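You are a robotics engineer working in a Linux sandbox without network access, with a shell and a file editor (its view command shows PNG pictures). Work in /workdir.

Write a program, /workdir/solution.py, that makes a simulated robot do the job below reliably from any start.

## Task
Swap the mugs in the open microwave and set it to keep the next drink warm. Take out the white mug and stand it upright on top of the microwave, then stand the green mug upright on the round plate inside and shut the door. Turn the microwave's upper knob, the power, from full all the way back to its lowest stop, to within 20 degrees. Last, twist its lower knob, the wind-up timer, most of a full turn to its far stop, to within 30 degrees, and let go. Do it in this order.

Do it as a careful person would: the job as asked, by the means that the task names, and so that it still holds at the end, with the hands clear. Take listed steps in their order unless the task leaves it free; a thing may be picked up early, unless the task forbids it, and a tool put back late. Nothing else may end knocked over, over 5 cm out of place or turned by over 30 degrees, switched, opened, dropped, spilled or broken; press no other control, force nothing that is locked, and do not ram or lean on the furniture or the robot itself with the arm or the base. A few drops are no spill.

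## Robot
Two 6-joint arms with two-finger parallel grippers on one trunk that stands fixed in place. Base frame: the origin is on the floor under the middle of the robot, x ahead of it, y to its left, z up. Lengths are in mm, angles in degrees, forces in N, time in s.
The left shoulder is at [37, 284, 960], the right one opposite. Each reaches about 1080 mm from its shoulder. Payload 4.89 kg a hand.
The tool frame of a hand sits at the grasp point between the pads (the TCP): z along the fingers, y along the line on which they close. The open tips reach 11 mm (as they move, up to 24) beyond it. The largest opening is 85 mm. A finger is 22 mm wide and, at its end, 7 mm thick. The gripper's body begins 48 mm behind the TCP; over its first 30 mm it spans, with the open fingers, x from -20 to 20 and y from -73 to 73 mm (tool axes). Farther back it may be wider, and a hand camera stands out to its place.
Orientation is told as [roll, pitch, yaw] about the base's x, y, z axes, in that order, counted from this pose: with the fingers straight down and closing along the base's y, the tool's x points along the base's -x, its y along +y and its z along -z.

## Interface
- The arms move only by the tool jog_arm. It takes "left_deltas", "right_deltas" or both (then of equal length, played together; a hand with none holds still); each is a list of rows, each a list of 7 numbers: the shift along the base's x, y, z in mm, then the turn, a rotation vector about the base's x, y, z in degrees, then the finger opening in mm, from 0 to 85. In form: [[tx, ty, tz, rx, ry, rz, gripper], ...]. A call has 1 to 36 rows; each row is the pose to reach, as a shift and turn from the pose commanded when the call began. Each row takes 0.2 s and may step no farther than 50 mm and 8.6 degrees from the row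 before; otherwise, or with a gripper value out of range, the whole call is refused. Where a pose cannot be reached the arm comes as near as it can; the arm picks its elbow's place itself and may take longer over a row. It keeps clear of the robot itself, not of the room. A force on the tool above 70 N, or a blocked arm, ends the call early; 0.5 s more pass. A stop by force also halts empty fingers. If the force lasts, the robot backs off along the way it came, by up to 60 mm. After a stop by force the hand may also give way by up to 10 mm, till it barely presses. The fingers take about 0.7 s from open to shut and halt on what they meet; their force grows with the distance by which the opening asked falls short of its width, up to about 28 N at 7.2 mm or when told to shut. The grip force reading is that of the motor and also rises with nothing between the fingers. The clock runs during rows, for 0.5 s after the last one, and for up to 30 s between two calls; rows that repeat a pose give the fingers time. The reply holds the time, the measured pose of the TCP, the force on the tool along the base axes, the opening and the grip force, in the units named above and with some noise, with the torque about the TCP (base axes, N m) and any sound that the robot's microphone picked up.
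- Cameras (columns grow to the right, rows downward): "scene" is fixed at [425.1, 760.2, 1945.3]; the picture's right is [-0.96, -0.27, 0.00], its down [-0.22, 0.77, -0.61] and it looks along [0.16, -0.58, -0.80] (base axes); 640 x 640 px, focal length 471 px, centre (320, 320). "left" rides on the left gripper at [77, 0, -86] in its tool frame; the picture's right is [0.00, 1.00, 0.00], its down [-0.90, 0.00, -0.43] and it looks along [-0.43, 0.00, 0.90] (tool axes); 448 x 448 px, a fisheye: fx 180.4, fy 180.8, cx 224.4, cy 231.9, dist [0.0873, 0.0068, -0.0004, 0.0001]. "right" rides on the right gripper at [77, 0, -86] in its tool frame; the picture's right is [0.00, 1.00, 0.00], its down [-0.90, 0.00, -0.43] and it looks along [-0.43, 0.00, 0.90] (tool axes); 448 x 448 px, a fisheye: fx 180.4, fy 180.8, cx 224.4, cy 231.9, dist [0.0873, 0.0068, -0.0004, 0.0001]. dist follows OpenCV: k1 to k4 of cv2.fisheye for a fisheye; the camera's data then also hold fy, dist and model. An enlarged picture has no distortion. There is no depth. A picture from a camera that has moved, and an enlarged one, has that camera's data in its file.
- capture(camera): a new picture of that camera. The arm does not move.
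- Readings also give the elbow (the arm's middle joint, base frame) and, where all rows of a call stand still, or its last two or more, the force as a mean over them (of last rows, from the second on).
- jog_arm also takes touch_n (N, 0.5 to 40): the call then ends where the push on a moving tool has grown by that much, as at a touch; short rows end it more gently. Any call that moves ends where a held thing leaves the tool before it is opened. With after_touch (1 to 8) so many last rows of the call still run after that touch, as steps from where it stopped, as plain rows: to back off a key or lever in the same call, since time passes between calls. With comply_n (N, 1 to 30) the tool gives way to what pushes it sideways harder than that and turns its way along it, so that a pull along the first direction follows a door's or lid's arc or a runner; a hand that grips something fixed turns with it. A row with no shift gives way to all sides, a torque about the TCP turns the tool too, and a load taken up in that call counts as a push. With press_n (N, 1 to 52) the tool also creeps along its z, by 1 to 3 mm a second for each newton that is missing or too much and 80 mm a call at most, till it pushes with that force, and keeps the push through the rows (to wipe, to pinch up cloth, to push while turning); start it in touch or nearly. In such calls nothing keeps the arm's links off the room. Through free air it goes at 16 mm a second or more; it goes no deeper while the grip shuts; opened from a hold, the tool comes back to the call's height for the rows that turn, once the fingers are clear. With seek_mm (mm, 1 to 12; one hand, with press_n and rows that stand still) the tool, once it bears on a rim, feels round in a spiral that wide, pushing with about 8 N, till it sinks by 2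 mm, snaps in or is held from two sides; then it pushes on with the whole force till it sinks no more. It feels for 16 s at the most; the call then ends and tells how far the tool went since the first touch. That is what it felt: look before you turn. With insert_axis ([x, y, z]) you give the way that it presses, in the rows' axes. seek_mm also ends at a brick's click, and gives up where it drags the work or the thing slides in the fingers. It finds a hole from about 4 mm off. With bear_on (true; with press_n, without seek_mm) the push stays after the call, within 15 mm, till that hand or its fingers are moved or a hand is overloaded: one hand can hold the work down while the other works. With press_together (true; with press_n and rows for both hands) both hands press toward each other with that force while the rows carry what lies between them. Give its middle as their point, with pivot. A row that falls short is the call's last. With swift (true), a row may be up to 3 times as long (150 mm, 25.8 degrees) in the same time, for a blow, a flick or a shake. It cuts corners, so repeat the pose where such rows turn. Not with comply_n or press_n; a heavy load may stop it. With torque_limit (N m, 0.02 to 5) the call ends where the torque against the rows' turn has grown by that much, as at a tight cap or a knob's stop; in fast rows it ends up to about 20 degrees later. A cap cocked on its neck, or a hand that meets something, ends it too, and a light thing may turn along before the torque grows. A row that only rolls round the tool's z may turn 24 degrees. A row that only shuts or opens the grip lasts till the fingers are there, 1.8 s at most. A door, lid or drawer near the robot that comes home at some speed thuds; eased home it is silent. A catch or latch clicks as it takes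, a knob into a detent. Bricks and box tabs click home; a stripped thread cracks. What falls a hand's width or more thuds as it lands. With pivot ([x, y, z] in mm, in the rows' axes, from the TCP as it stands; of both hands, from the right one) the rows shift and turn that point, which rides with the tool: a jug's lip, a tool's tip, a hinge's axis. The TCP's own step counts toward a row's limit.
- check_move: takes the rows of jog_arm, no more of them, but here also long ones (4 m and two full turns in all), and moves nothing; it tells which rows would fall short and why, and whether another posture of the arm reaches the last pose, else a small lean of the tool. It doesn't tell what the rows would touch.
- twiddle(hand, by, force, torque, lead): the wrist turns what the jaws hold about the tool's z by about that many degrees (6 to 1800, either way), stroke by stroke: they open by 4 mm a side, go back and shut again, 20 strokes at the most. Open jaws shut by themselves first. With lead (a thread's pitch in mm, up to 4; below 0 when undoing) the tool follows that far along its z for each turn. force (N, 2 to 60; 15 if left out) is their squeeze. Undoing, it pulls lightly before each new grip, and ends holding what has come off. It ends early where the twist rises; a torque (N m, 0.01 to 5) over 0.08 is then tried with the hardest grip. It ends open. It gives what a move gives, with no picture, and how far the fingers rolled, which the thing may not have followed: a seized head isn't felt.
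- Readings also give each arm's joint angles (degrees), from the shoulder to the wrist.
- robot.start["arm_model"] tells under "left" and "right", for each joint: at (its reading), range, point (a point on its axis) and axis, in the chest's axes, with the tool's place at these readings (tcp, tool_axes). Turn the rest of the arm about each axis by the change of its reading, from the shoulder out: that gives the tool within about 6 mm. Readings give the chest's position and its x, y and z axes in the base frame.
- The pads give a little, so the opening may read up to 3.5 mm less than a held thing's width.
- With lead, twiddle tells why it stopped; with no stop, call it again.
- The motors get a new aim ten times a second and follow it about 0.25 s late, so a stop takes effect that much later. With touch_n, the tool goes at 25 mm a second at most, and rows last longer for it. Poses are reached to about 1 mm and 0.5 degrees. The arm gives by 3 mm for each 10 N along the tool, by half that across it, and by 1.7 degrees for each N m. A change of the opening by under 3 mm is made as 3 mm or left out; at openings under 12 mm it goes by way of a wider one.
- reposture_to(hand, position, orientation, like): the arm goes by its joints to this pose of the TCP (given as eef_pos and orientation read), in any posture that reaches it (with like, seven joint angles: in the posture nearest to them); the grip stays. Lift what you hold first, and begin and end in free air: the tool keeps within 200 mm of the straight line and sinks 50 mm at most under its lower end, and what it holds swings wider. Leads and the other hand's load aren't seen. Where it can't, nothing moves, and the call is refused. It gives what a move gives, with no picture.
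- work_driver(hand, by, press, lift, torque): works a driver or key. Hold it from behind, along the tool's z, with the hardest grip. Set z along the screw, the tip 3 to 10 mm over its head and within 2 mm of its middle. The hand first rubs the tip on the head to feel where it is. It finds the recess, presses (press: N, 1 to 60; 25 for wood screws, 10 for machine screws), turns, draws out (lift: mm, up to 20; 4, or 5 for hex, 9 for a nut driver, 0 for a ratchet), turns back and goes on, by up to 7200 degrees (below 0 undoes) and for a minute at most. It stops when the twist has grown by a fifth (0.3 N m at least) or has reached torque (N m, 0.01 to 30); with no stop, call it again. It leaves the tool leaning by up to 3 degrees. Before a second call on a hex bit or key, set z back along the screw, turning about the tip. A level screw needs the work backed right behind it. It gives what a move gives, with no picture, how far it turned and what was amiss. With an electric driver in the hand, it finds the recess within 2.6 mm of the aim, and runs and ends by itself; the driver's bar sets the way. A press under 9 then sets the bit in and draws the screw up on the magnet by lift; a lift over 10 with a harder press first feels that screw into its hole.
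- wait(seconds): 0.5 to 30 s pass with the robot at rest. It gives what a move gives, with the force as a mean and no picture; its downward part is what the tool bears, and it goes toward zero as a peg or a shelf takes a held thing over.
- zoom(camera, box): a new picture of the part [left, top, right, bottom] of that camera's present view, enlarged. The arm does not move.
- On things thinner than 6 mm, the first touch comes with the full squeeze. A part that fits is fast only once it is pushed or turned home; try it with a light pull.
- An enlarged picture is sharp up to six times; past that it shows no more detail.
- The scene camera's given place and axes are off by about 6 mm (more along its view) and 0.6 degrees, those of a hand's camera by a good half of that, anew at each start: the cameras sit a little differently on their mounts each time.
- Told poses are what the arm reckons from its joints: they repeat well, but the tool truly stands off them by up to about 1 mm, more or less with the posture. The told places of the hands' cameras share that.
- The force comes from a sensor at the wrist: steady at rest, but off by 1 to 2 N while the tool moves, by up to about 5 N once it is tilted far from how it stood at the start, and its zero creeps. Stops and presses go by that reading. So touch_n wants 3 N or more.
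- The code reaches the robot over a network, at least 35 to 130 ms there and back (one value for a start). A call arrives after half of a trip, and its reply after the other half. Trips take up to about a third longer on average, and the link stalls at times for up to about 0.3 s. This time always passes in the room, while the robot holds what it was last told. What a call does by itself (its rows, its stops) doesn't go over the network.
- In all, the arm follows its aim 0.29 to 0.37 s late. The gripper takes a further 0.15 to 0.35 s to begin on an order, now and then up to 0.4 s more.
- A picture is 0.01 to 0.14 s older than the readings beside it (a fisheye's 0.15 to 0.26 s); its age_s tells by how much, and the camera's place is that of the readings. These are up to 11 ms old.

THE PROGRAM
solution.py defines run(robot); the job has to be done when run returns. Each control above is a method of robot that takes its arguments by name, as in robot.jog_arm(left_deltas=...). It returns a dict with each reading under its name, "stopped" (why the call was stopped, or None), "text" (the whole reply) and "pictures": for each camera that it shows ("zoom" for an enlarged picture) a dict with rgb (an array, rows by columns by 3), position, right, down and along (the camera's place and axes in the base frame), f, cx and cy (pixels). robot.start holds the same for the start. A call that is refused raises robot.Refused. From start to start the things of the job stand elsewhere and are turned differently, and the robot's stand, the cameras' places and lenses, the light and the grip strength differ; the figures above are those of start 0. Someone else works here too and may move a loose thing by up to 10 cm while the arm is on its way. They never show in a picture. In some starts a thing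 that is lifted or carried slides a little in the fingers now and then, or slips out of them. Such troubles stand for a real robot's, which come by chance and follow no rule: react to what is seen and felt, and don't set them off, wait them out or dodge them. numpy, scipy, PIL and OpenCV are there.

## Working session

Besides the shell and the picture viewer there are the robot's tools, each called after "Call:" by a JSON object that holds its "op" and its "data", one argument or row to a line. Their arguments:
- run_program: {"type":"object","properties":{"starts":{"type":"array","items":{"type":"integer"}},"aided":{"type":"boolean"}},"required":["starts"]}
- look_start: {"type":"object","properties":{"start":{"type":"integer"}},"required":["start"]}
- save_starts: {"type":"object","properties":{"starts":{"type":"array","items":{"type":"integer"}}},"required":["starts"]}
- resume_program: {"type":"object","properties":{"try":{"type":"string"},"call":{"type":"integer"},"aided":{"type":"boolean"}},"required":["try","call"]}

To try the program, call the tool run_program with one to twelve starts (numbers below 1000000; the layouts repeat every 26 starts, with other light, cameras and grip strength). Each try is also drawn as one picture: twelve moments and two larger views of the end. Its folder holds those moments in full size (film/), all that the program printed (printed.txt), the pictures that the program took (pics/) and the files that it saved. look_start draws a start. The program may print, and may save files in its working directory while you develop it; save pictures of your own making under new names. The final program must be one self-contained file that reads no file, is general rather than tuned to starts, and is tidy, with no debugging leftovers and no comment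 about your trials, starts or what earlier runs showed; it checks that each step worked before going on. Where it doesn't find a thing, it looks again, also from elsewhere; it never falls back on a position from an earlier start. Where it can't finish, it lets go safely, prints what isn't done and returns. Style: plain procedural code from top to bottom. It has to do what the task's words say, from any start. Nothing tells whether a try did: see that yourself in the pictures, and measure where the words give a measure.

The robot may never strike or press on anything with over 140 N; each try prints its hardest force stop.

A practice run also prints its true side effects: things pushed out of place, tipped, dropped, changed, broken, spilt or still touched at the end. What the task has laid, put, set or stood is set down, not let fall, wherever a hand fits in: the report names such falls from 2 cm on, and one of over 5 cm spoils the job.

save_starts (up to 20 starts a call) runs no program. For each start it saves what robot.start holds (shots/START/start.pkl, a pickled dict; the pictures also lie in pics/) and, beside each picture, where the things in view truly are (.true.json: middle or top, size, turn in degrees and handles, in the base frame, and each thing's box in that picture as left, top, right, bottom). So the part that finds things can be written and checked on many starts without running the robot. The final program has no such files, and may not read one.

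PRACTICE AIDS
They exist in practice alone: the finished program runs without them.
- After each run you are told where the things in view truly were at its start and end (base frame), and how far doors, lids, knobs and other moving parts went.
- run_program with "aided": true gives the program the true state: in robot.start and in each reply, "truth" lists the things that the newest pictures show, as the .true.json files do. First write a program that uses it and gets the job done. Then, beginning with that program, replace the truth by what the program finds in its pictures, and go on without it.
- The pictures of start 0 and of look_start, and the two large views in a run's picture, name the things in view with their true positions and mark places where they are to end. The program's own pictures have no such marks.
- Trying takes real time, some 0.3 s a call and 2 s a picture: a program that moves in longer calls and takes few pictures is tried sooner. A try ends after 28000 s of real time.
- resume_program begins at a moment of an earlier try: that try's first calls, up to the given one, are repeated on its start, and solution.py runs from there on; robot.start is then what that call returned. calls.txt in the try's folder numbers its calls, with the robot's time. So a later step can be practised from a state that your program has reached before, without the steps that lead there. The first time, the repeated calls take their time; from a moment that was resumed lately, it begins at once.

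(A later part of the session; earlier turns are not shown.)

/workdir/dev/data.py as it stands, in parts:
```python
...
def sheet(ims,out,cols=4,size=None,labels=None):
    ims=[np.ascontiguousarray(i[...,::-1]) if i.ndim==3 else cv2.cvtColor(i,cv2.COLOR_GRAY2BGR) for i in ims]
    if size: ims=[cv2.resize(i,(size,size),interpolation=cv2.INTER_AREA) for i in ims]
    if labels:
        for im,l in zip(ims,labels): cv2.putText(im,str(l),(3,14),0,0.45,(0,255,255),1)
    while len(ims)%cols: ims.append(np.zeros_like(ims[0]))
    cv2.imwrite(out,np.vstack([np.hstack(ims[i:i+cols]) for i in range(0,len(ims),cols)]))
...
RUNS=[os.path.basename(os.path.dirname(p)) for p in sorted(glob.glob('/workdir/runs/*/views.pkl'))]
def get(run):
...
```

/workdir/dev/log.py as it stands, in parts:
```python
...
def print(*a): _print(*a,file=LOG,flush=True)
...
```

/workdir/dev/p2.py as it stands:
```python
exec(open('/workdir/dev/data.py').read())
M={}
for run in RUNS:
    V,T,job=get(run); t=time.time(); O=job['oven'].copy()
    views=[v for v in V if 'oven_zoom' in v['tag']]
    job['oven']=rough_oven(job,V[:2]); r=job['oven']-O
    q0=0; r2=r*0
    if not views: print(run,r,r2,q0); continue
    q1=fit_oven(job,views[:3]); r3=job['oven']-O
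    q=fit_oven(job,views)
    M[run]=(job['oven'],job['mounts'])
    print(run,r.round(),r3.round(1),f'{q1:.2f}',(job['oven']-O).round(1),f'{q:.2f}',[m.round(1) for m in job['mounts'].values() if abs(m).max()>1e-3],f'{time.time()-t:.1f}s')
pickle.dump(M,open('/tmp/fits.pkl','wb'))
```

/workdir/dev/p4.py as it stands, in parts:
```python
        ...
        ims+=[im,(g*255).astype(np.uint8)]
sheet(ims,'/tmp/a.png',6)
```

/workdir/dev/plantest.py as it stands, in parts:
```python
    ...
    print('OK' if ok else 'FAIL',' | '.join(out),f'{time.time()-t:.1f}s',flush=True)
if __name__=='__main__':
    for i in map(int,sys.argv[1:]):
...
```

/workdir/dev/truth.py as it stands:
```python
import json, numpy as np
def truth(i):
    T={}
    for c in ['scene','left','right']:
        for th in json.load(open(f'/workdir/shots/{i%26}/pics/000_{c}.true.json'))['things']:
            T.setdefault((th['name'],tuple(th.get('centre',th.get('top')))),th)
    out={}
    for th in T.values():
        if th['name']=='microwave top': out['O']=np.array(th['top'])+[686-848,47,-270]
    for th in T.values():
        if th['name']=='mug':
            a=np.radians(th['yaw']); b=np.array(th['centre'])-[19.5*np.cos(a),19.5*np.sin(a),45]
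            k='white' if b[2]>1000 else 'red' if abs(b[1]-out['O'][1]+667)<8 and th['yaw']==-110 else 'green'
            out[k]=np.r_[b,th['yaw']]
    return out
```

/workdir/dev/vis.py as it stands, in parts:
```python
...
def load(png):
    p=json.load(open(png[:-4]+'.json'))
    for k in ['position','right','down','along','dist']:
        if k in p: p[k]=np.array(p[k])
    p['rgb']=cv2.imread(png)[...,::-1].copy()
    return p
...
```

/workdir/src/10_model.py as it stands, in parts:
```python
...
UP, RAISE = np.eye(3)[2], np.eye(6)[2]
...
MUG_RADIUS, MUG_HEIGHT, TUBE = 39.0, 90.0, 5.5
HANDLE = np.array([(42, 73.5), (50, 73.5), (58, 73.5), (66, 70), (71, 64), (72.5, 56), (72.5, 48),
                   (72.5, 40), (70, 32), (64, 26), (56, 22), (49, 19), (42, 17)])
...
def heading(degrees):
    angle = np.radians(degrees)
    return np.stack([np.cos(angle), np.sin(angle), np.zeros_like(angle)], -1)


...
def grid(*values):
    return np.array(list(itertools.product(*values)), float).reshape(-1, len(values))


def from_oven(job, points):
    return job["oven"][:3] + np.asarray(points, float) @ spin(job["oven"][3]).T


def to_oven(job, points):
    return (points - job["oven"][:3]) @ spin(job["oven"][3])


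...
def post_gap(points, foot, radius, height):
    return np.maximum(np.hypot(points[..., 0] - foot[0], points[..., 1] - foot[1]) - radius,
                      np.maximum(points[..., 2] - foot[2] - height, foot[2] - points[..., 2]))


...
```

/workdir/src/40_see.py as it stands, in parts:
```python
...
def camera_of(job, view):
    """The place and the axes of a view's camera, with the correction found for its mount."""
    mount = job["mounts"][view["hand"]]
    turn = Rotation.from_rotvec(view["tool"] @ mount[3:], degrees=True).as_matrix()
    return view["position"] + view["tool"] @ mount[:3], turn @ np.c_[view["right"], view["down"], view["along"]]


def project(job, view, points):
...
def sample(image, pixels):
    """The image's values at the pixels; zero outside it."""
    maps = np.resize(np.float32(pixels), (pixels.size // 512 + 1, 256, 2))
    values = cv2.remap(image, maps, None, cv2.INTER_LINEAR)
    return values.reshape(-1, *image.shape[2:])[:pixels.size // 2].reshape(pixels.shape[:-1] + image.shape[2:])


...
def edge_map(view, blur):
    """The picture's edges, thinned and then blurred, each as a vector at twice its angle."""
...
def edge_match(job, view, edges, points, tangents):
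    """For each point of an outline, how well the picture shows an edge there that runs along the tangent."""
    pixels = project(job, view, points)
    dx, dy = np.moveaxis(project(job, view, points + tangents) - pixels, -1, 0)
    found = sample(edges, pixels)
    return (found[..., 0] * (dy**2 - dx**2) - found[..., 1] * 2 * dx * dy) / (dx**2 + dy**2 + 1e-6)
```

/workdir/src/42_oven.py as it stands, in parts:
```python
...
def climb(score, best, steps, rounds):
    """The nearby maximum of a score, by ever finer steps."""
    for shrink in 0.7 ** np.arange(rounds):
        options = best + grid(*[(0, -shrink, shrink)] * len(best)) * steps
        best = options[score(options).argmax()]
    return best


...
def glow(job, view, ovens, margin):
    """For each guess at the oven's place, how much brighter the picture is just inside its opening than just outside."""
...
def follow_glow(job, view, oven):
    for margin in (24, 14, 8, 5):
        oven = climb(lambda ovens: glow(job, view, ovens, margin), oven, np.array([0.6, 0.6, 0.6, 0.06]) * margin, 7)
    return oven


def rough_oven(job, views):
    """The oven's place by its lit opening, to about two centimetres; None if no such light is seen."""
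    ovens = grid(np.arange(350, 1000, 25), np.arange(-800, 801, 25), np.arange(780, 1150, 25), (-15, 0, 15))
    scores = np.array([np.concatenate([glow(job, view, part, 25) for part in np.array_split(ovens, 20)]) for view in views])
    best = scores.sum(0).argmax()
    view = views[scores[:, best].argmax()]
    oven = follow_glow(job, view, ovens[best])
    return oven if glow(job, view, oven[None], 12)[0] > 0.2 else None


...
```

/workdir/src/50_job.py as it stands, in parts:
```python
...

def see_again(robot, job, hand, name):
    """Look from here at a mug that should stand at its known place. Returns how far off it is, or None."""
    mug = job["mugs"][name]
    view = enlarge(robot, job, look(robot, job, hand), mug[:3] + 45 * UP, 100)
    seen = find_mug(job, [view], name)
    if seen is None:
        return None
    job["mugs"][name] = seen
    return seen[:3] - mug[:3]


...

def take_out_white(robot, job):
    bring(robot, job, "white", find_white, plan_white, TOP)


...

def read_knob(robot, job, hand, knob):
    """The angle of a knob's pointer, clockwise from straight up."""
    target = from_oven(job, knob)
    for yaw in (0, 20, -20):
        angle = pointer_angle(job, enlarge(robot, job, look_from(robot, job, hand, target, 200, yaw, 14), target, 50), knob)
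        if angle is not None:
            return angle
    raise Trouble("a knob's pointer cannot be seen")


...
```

```bash
cd /workdir && export OMP_NUM_THREADS=1 OPENBLAS_NUM_THREADS=1 && python - <<'EOF'
def sub(path,a,b):
    s=open(path).read(); assert s.count(a)==1,(path,a,s.count(a)); open(path,'w').write(s.replace(a,b))
sub('src/42_oven.py','''    scores = np.array([np.concatenate([glow(job, view, part, 25) for part in np.array_split(ovens, 20)]) for view in views])
    best = scores.sum(0).argmax()
    view = views[scores[:, best].argmax()]
    oven = follow_glow(job, view, ovens[best])
''','''    scores = [sum(glow(job, view, part, 25) for view in views) for part in np.array_split(ovens, 20)]
    oven = ovens[np.concatenate(scores).argmax()]
    view = min(views, key=lambda view: abs(view["position"][1] - oven[1]))
    oven = follow_glow(job, view, oven)
''')
EOF
python dev/p2.py | sed 's/array//g; s/  */ /g' | cut -c1-45 | paste - - -
cat > src/44_mug.py <<'EOF'
# ---------------------------------------------------------------- seeing the mugs

def body_match(job, view, edges, feet):
    """How well the picture shows the sides, the rim and the foot of a mug standing at each of these places."""
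    toward = camera_of(job, view)[0] - feet
    facing = np.degrees(np.arctan2(toward[:, 1:2], toward[:, :1]))
    graze = np.degrees(np.arccos(np.minimum(MUG_RADIUS / np.hypot(toward[:, :1], toward[:, 1:2]), 1)))
    sides = heading(facing + graze * np.repeat([-1, 1], 12)) * MUG_RADIUS + UP * np.tile(np.linspace(6, 84, 12), 2)[:, None]
    angles = facing + np.r_[np.linspace(-60, 60, 8), np.linspace(-70, 70, 8), np.linspace(110, 250, 8)]
    rings = heading(angles) * np.repeat(RINGS[:, :1], 8, axis=0) + UP * np.repeat(RINGS[:, 1:], 8, axis=0)
    tangents = np.concatenate([np.broadcast_to(UP, sides.shape), heading(angles + 90)], 1)
    match = edge_match(job, view, edges, feet[:, None] + np.concatenate([sides, rings], 1), tangents)
    return match[:, :40] if toward[0, 2] < MUG_HEIGHT + 10 else match


def handle_match(job, view, edges, foot, bearings):
    """For each bearing, how much of a handle's outline the picture shows; what is hidden counts for nothing."""
    line = np.stack([np.interp(np.arange(0.5, 11.6, 0.5), np.arange(len(HANDLE)), part) for part in HANDLE.T], 1)
    middle = foot + heading(bearings)[:, None] * line[:, :1] + UP * line[:, 1:]
    tangents = np.gradient(middle, axis=1)
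    back = camera_of(job, view)[0] - middle
    across = np.cross(tangents, back)
    length = np.linalg.norm(across, axis=2) / np.linalg.norm(back, axis=2)
    score = np.zeros(len(bearings))
    for side in (-TUBE, TUBE):
        points = middle + side * across / np.linalg.norm(across, axis=2, keepdims=True)
        rays = points[:, :, None] + (back / np.linalg.norm(back, axis=2, keepdims=True))[:, :, None] * np.arange(0, 120, 6)[:, None]
        shown = post_gap(rays, foot, MUG_RADIUS, MUG_HEIGHT).min(2) > 1
        score += (shown * length * (edge_match(job, view, edges, points, tangents / 4) - HB)).sum(1)
    return score
RINGS = np.array([(38.5, 1.0), (39, 89), (39, 89.0)])
HB=0.15
EOF
cat > dev/p6.py <<'EOF'
exec(open('/workdir/dev/data.py').read())
F=pickle.load(open('/tmp/fits.pkl','rb'))
def tmugs(v,job):
    out=[]
    for t in v['truth']:
        if t['name']=='mug' and t['tilt']<2:
            a=np.radians(t['yaw']); out.append(np.r_[np.array(t['centre'])-[19.5*np.cos(a),19.5*np.sin(a),45],t['yaw']])
    return out
def cases(runs=None):
  for run in runs or RUNS:
    if run not in F: continue
    V,T,job=get(run); O=job['oven'].copy(); job['oven'],job['mounts']=F[run]
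    groups=[]
    for i,v in enumerate(V):
        if v['tag'][-1]!='enlarge' or 'read_knob' in v['tag']: continue
        name='white' if 'take_out_white' in v['tag'] else 'green'
        kind='again' if 'see_again' in v['tag'] else 'find'
        if kind=='find' and groups and groups[-1][0]=='find' and len(groups[-1][2])==1 and groups[-1][1]==name: groups[-1][2].append(v)
        else: groups.append((kind,name,[v]))
    for kind,name,vs in groups:
        v=vs[-1]; ms=tmugs(v,job)
        if not ms: continue
        m=min(ms,key=lambda m:np.linalg.norm(project(job,v,m[:3]+45*UP)-224))
        if name=='green': m=min(ms,key=lambda m:np.linalg.norm(m[:3]-v['mugs']['green'][:3]))
        m=m.copy(); m[:3]+=job['oven'][:3]-O
        yield run,job,kind,name,vs,m
if __name__=='__main__':
  rs=np.arange(34,42.1,0.5); zs=np.arange(-4,5.1,0.5); S={}
  for run,job,kind,name,vs,m in cases():
    for v in vs:
        e=edge_map(v,0.5)
        f=climb(lambda p: body_match(job,v,e,np.c_[p,np.full(len(p),m[2])]).mean(1),m[:2],np.array([1.,1]),6); f=np.r_[f,m[2]]
        R0=RINGS.copy(); acc=[]
        for dz in zs:
            RINGS=R0+[0,dz]; x=body_match(job,v,e,f[None])[0]; acc.append([x[24:32].mean(),x[32:40].mean(),x[40:].mean() if len(x)>40 else np.nan])
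        RINGS=R0; S.setdefault((name,kind,'z'),[]).append(acc); acc=[]
        for r in rs:
            MUG_RADIUS=r; acc.append(body_match(job,v,e,f[None])[0][:24].mean())
        MUG_RADIUS=39.; S.setdefault((name,kind,'r'),[]).append(acc); acc=[]
        for t in np.arange(3,8.1,.5):
            TUBE=t; HB=0; acc.append(handle_match(job,v,e,f,m[3:4])[0])
        S.setdefault((name,kind,'tube'),[]).append(acc)
  print(rs,zs)
  for k,a in S.items(): print(k,len(a)); print(np.nanmean(a,0).T)
EOF
python dev/p6.py 2>/dev/null
```

```text
013_start0 [ 2. -1. -8. -0.] [-0.8 -0.3 -1.4 	016_start0 [ 3. -1. -9. -0.] [ 0.3 -0.2 -1.9 	016_start10 [-3.58 -1.3 -6.55 -1.2 ] [-0. -0.
016_start3 [ 15. -1. -19. -2.] [-1. -0. 0.2 -	016_start5 [ 1.78 -0.79 -0.21 0.36] [ 0. -0. 	018_start1 [-0. 1. 1. -1.] [-1.6 -0.2 0.2 -0.
018_start10 [-4. -3. -6. -1.] [-0.4 -0.4 0.2 	018_start11 [ 9. 8. -13. 0.] [ 2.6 0.2 -1. 0.	018_start14 [ 8. -1. -6. -1.] [ 2.1 0.1 -0.8 
018_start2 [ 7. -8. -8. -0.] [ 1.3 1.6 0.4 -0	018_start4 [-2. 0. -6. -0.] [-0.8 0.2 -0.4 -0	018_start5 [ 2. -1. -0. 0.] [-0.3 1.9 0.4 0.4
018_start7 [ 5. -2. -5. -1.] [-0.7 1.8 -0.1 -	019_start0 [ 3. -1. -9. 0.] [-1. -0.4 -1.5 0.	019_start11 [ 7. 7. -10. 0.] [ 2.8 0. -0.8 0.
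020_start0 [ 2. -1. -7. -0.] [-0.2 -0.2 -1.7 	021_start27 [15. 1. -6. -1.] [ 0.9 3. 0.1 -0.	021_start31 [0. 0. 1. 0.] [ 0.5 2.7 1.1 -0. ]
021_start36 [ 5. -1. -7. 1.] [ 1.1 1.7 -1.9 0	021_start37 [ 5. -5. -4. -1.] [ 0.5 -0.8 1.5 	
```

```bash
cd /workdir && export OMP_NUM_THREADS=1 OPENBLAS_NUM_THREADS=1 && python dev/p6.py 2>&1 | tail -60
```

```text
Traceback (most recent call last):
  File "/workdir/dev/p6.py", line 29, in <module>
    for run,job,kind,name,vs,m in cases():
                                  ~~~~~^^
  File "/workdir/dev/p6.py", line 25, in cases
    m=m.copy(); m[:3]+=job['oven'][:3]-O
                       ~~~~~~~~~~~~~~~^~
ValueError: operands could not be broadcast together with shapes (3,) (4,) 
```

```bash
cd /workdir && export OMP_NUM_THREADS=1 OPENBLAS_NUM_THREADS=1 && sed -i "s/m\[:3\]+=job\['oven'\]\[:3\]-O/m[:3]+=job['oven'][:3]-O[:3]/" dev/p6.py && python dev/p6.py 2>&1 | grep -v Warn | tail -60
```

```text
  for k,a in S.items(): print(k,len(a)); print(np.nanmean(a,0).T)
[34.  34.5 35.  35.5 36.  36.5 37.  37.5 38.  38.5 39.  39.5 40.  40.5 41.  41.5 42. ] [-4.  -3.5 -3.  -2.5 -2.  -1.5 -1.  -0.5  0.   0.5  1.   1.5  2.   2.5  3.   3.5  4.   4.5  5. ]
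('white', 'find', 'z') 40
[[ 0.2   0.21  0.21  0.19  0.17  0.17  0.2   0.26  0.3   0.28  0.25  0.23  0.25  0.27  0.28  0.27  0.22  0.17  0.12]
 [-0.1  -0.08 -0.06 -0.04 -0.02  0.01  0.05  0.12  0.19  0.23  0.23  0.23  0.26  0.31  0.29  0.18  0.07  0.01 -0.01]
 [ 0.01  0.01  0.02  0.04  0.08  0.15  0.26  0.34  0.34  0.26  0.22  0.25  0.29  0.27  0.17  0.08  0.02  0.    0.  ]]
('white', 'find', 'r') 40
[ 0.15  0.15  0.14  0.14  0.13  0.12  0.13  0.17  0.27  0.39  0.44  0.35  0.22  0.09  0.01 -0.02 -0.04]
('white', 'find', 'tube') 40
[11.87 12.44 12.95 13.9  14.58 13.5  11.53  7.25  4.48  3.23  2.83]
('white', 'again', 'z') 58
[[ 0.14  0.14  0.17  0.18  0.2   0.18  0.14  0.17  0.23  0.17  0.15  0.21  0.28  0.3   0.27  0.23  0.17  0.1   0.04]
 [-0.05 -0.06 -0.06 -0.05 -0.05 -0.04 -0.03 -0.    0.05  0.09  0.14  0.21  0.26  0.26  0.19  0.12  0.09  0.08  0.08]
 [  nan   nan   nan   nan   nan   nan   nan   nan   nan   nan   nan   nan   nan   nan   nan   nan   nan   nan   nan]]
('white', 'again', 'r') 58
[ 0.16  0.15  0.15  0.16  0.17  0.18  0.19  0.2   0.23  0.32  0.37  0.25  0.1   0.02 -0.01 -0.02 -0.03]
('white', 'again', 'tube') 58
[19.79 21.2  19.96 17.52 15.94 14.56 12.44 11.01  9.65  7.27  4.09]
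('green', 'find', 'z') 36
[[0.23 0.23 0.21 0.2  0.2  0.23 0.29 0.35 0.39 0.36 0.28 0.2  0.15 0.13 0.15 0.18 0.18 0.17 0.15]
 [0.11 0.1  0.09 0.08 0.08 0.09 0.13 0.21 0.31 0.3  0.22 0.15 0.12 0.13 0.18 0.21 0.19 0.16 0.14]
 [0.2  0.19 0.19 0.19 0.21 0.24 0.3  0.34 0.29 0.22 0.18 0.21 0.25 0.21 0.14 0.08 0.04 0.03 0.02]]
('green', 'find', 'r') 36
[0.12 0.14 0.15 0.15 0.14 0.15 0.16 0.16 0.19 0.27 0.32 0.24 0.15 0.07 0.03 0.01 0.  ]
('green', 'find', 'tube') 36
[24.96 28.64 28.83 24.83 20.17 17.29 18.48 18.54 16.48 12.29  7.08]
('green', 'again', 'z') 58
[[0.13 0.12 0.12 0.13 0.16 0.18 0.21 0.25 0.27 0.24 0.21 0.19 0.19 0.17 0.15 0.12 0.09 0.04 0.02]
 [0.02 0.01 0.01 0.   0.   0.01 0.03 0.08 0.16 0.19 0.16 0.16 0.19 0.22 0.19 0.15 0.12 0.11 0.1 ]
 [0.12 0.2  0.29 0.24 0.14 0.12 0.21 0.38 0.45 0.28 0.15 0.18 0.19 0.1  0.04 0.03 0.03 0.03 0.03]]
('green', 'again', 'r') 58
[ 0.13  0.13  0.14  0.15  0.16  0.19  0.21  0.21  0.24  0.31  0.34  0.22  0.11  0.06  0.02 -0.   -0.01]
('green', 'again', 'tube') 58
[17.85 19.14 20.64 20.52 19.05 16.31 13.31 10.62  7.56  5.83  4.4 ]
```

```bash
cd /workdir && export OMP_NUM_THREADS=1 OPENBLAS_NUM_THREADS=1 && cat > dev/p7.py <<'EOF'
exec(open('/workdir/dev/p6.py').read().split("if __name__")[0])
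def draw(job,v,m,scale=2,marks=True):
    im=cv2.resize(v['rgb'],None,fx=scale,fy=scale,interpolation=cv2.INTER_CUBIC)
    def dots(P,c):
        for p in project(job,v,P).reshape(-1,2): cv2.circle(im,tuple(np.round((p+0.5)*scale-0.5).astype(int)),1,c,-1)
    a=np.arange(0,360,12.)
    dots(m[:3]+heading(a)*39+90*UP,(255,0,0)); dots(m[:3]+heading(a)*39,(255,0,0))
    dots(m[:3]+heading(m[3])*HANDLE[:,:1]+UP*HANDLE[:,1:],(0,0,255))
    return im
if __name__=='__main__':
  ims=[]
  for run,job,kind,name,vs,m in cases(['021_start31','021_start37']):
    v=vs[-1]
    e=edge_map(v,0.5)
    m[:2]=climb(lambda p: body_match(job,v,e,np.c_[p,np.full(len(p),m[2])]).mean(1),m[:2],np.array([1.,1]),6)
    im=draw(job,v,m); c=(project(job,v,m[:3]+45*UP+heading(m[3])*15)*2).astype(int); c=np.clip(c,300,896-300)
    ims.append(im[c[1]-300:c[1]+300,c[0]-300:c[0]+300])
  print(len(ims)); sheet([ims[i] for i in (0,3,4,5,6,7)],'/tmp/a.png',3)
EOF
python dev/p7.py
```

```text
20
```

View /tmp/a.png

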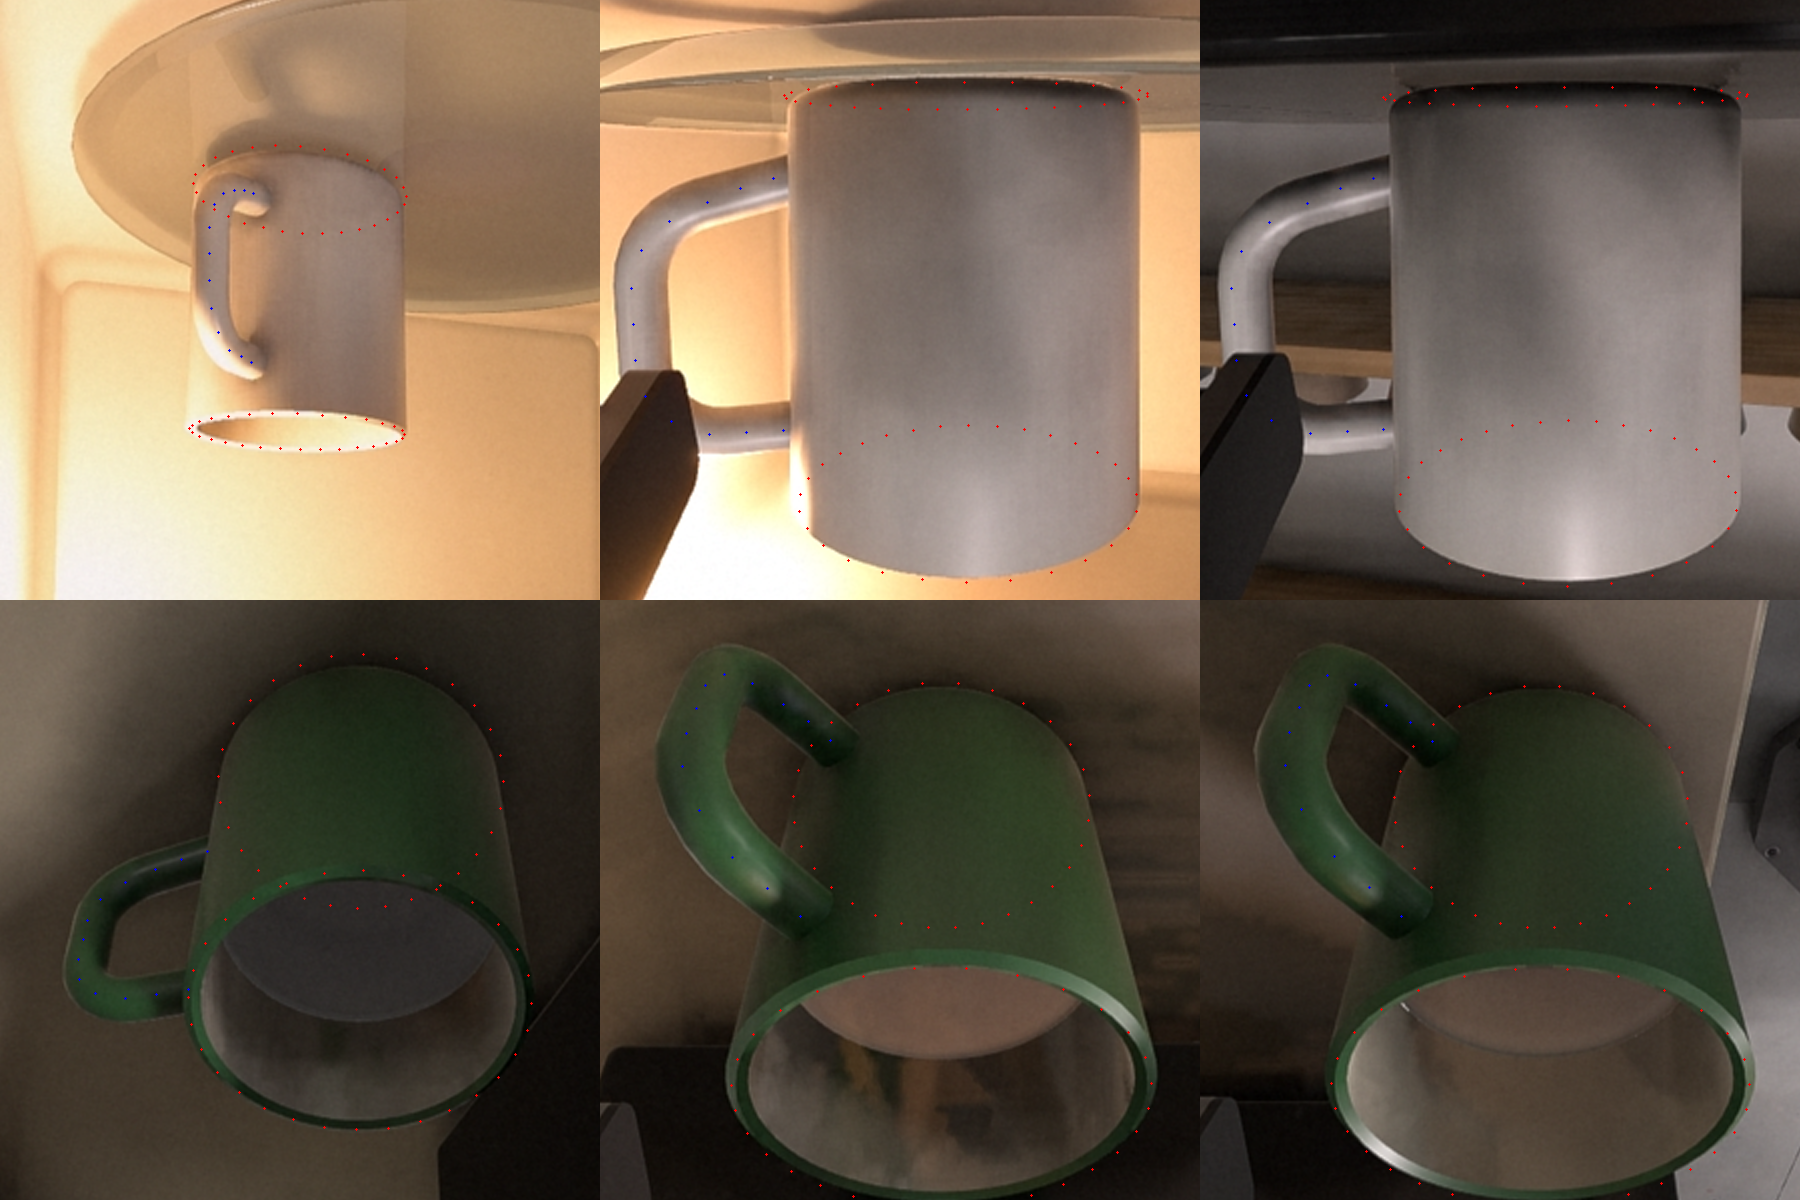

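```bash
cd /workdir && export OMP_NUM_THREADS=1 OPENBLAS_NUM_THREADS=1 && cat > dev/p8.py <<'EOF'
exec(open('/workdir/dev/p6.py').read().split("if __name__")[0])
ims=[]
for run in ('021_start31','021_start36','021_start37','018_start7','018_start2','018_start4'):
    V,T,job=get(run); job['oven'],job['mounts']=F[run]
    vs=[v for v in V if 'find_green' in v['tag'] and v['tag'][-1]=='look'][:2]
    xs,ys=np.arange(-60,540,2.),np.arange(-260,-1060,-2.)[:300+100]
    P=from_oven(job,grid(xs[::-1],ys,[0])).reshape(len(xs),len(ys),3)
    print(run,[to_oven(job,v['position']).round() for v in vs],to_oven(job,T['green'][:3]).round())
    R=[sample(v['rgb'],project(job,v,P)) for v in vs]
    C=[np.log(cv2.GaussianBlur(np.float32(r),(0,0),2)+8) for r in R]; C=[c-c.mean(2,keepdims=True) for c in C]
    D=[np.linalg.norm(c-np.median(c[100:280,:250].reshape(-1,3),0),axis=2) for c in C]
    ims+=[(255*(r/255)**0.7).astype(np.uint8) for r in R]+[np.clip(np.minimum(*D)*800,0,255).astype(np.uint8)]
sheet(ims,'/tmp/a.png',3)
EOF
python dev/p8.py
```

```text
021_start31 [array([-118., -722.,  326.]), array([-179., -491.,  327.])] [ 215. -358.   -1.]
021_start36 [array([-120., -723.,  328.]), array([-182., -492.,  329.])] [ 108. -444.    1.]
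021_start37 [array([-116., -722.,  326.]), array([-178., -491.,  326.])] [ 339. -530.   -2.]
018_start7 [array([-117., -722.,  328.]), array([-178., -492.,  328.])] [ 257. -539.    0.]
018_start2 [array([-115., -723.,  327.]), array([-178., -491.,  328.])] [ 222. -434.   -0.]
018_start4 [array([-116., -722.,  328.]), array([-178., -490.,  328.])] [  19. -399.    0.]
```

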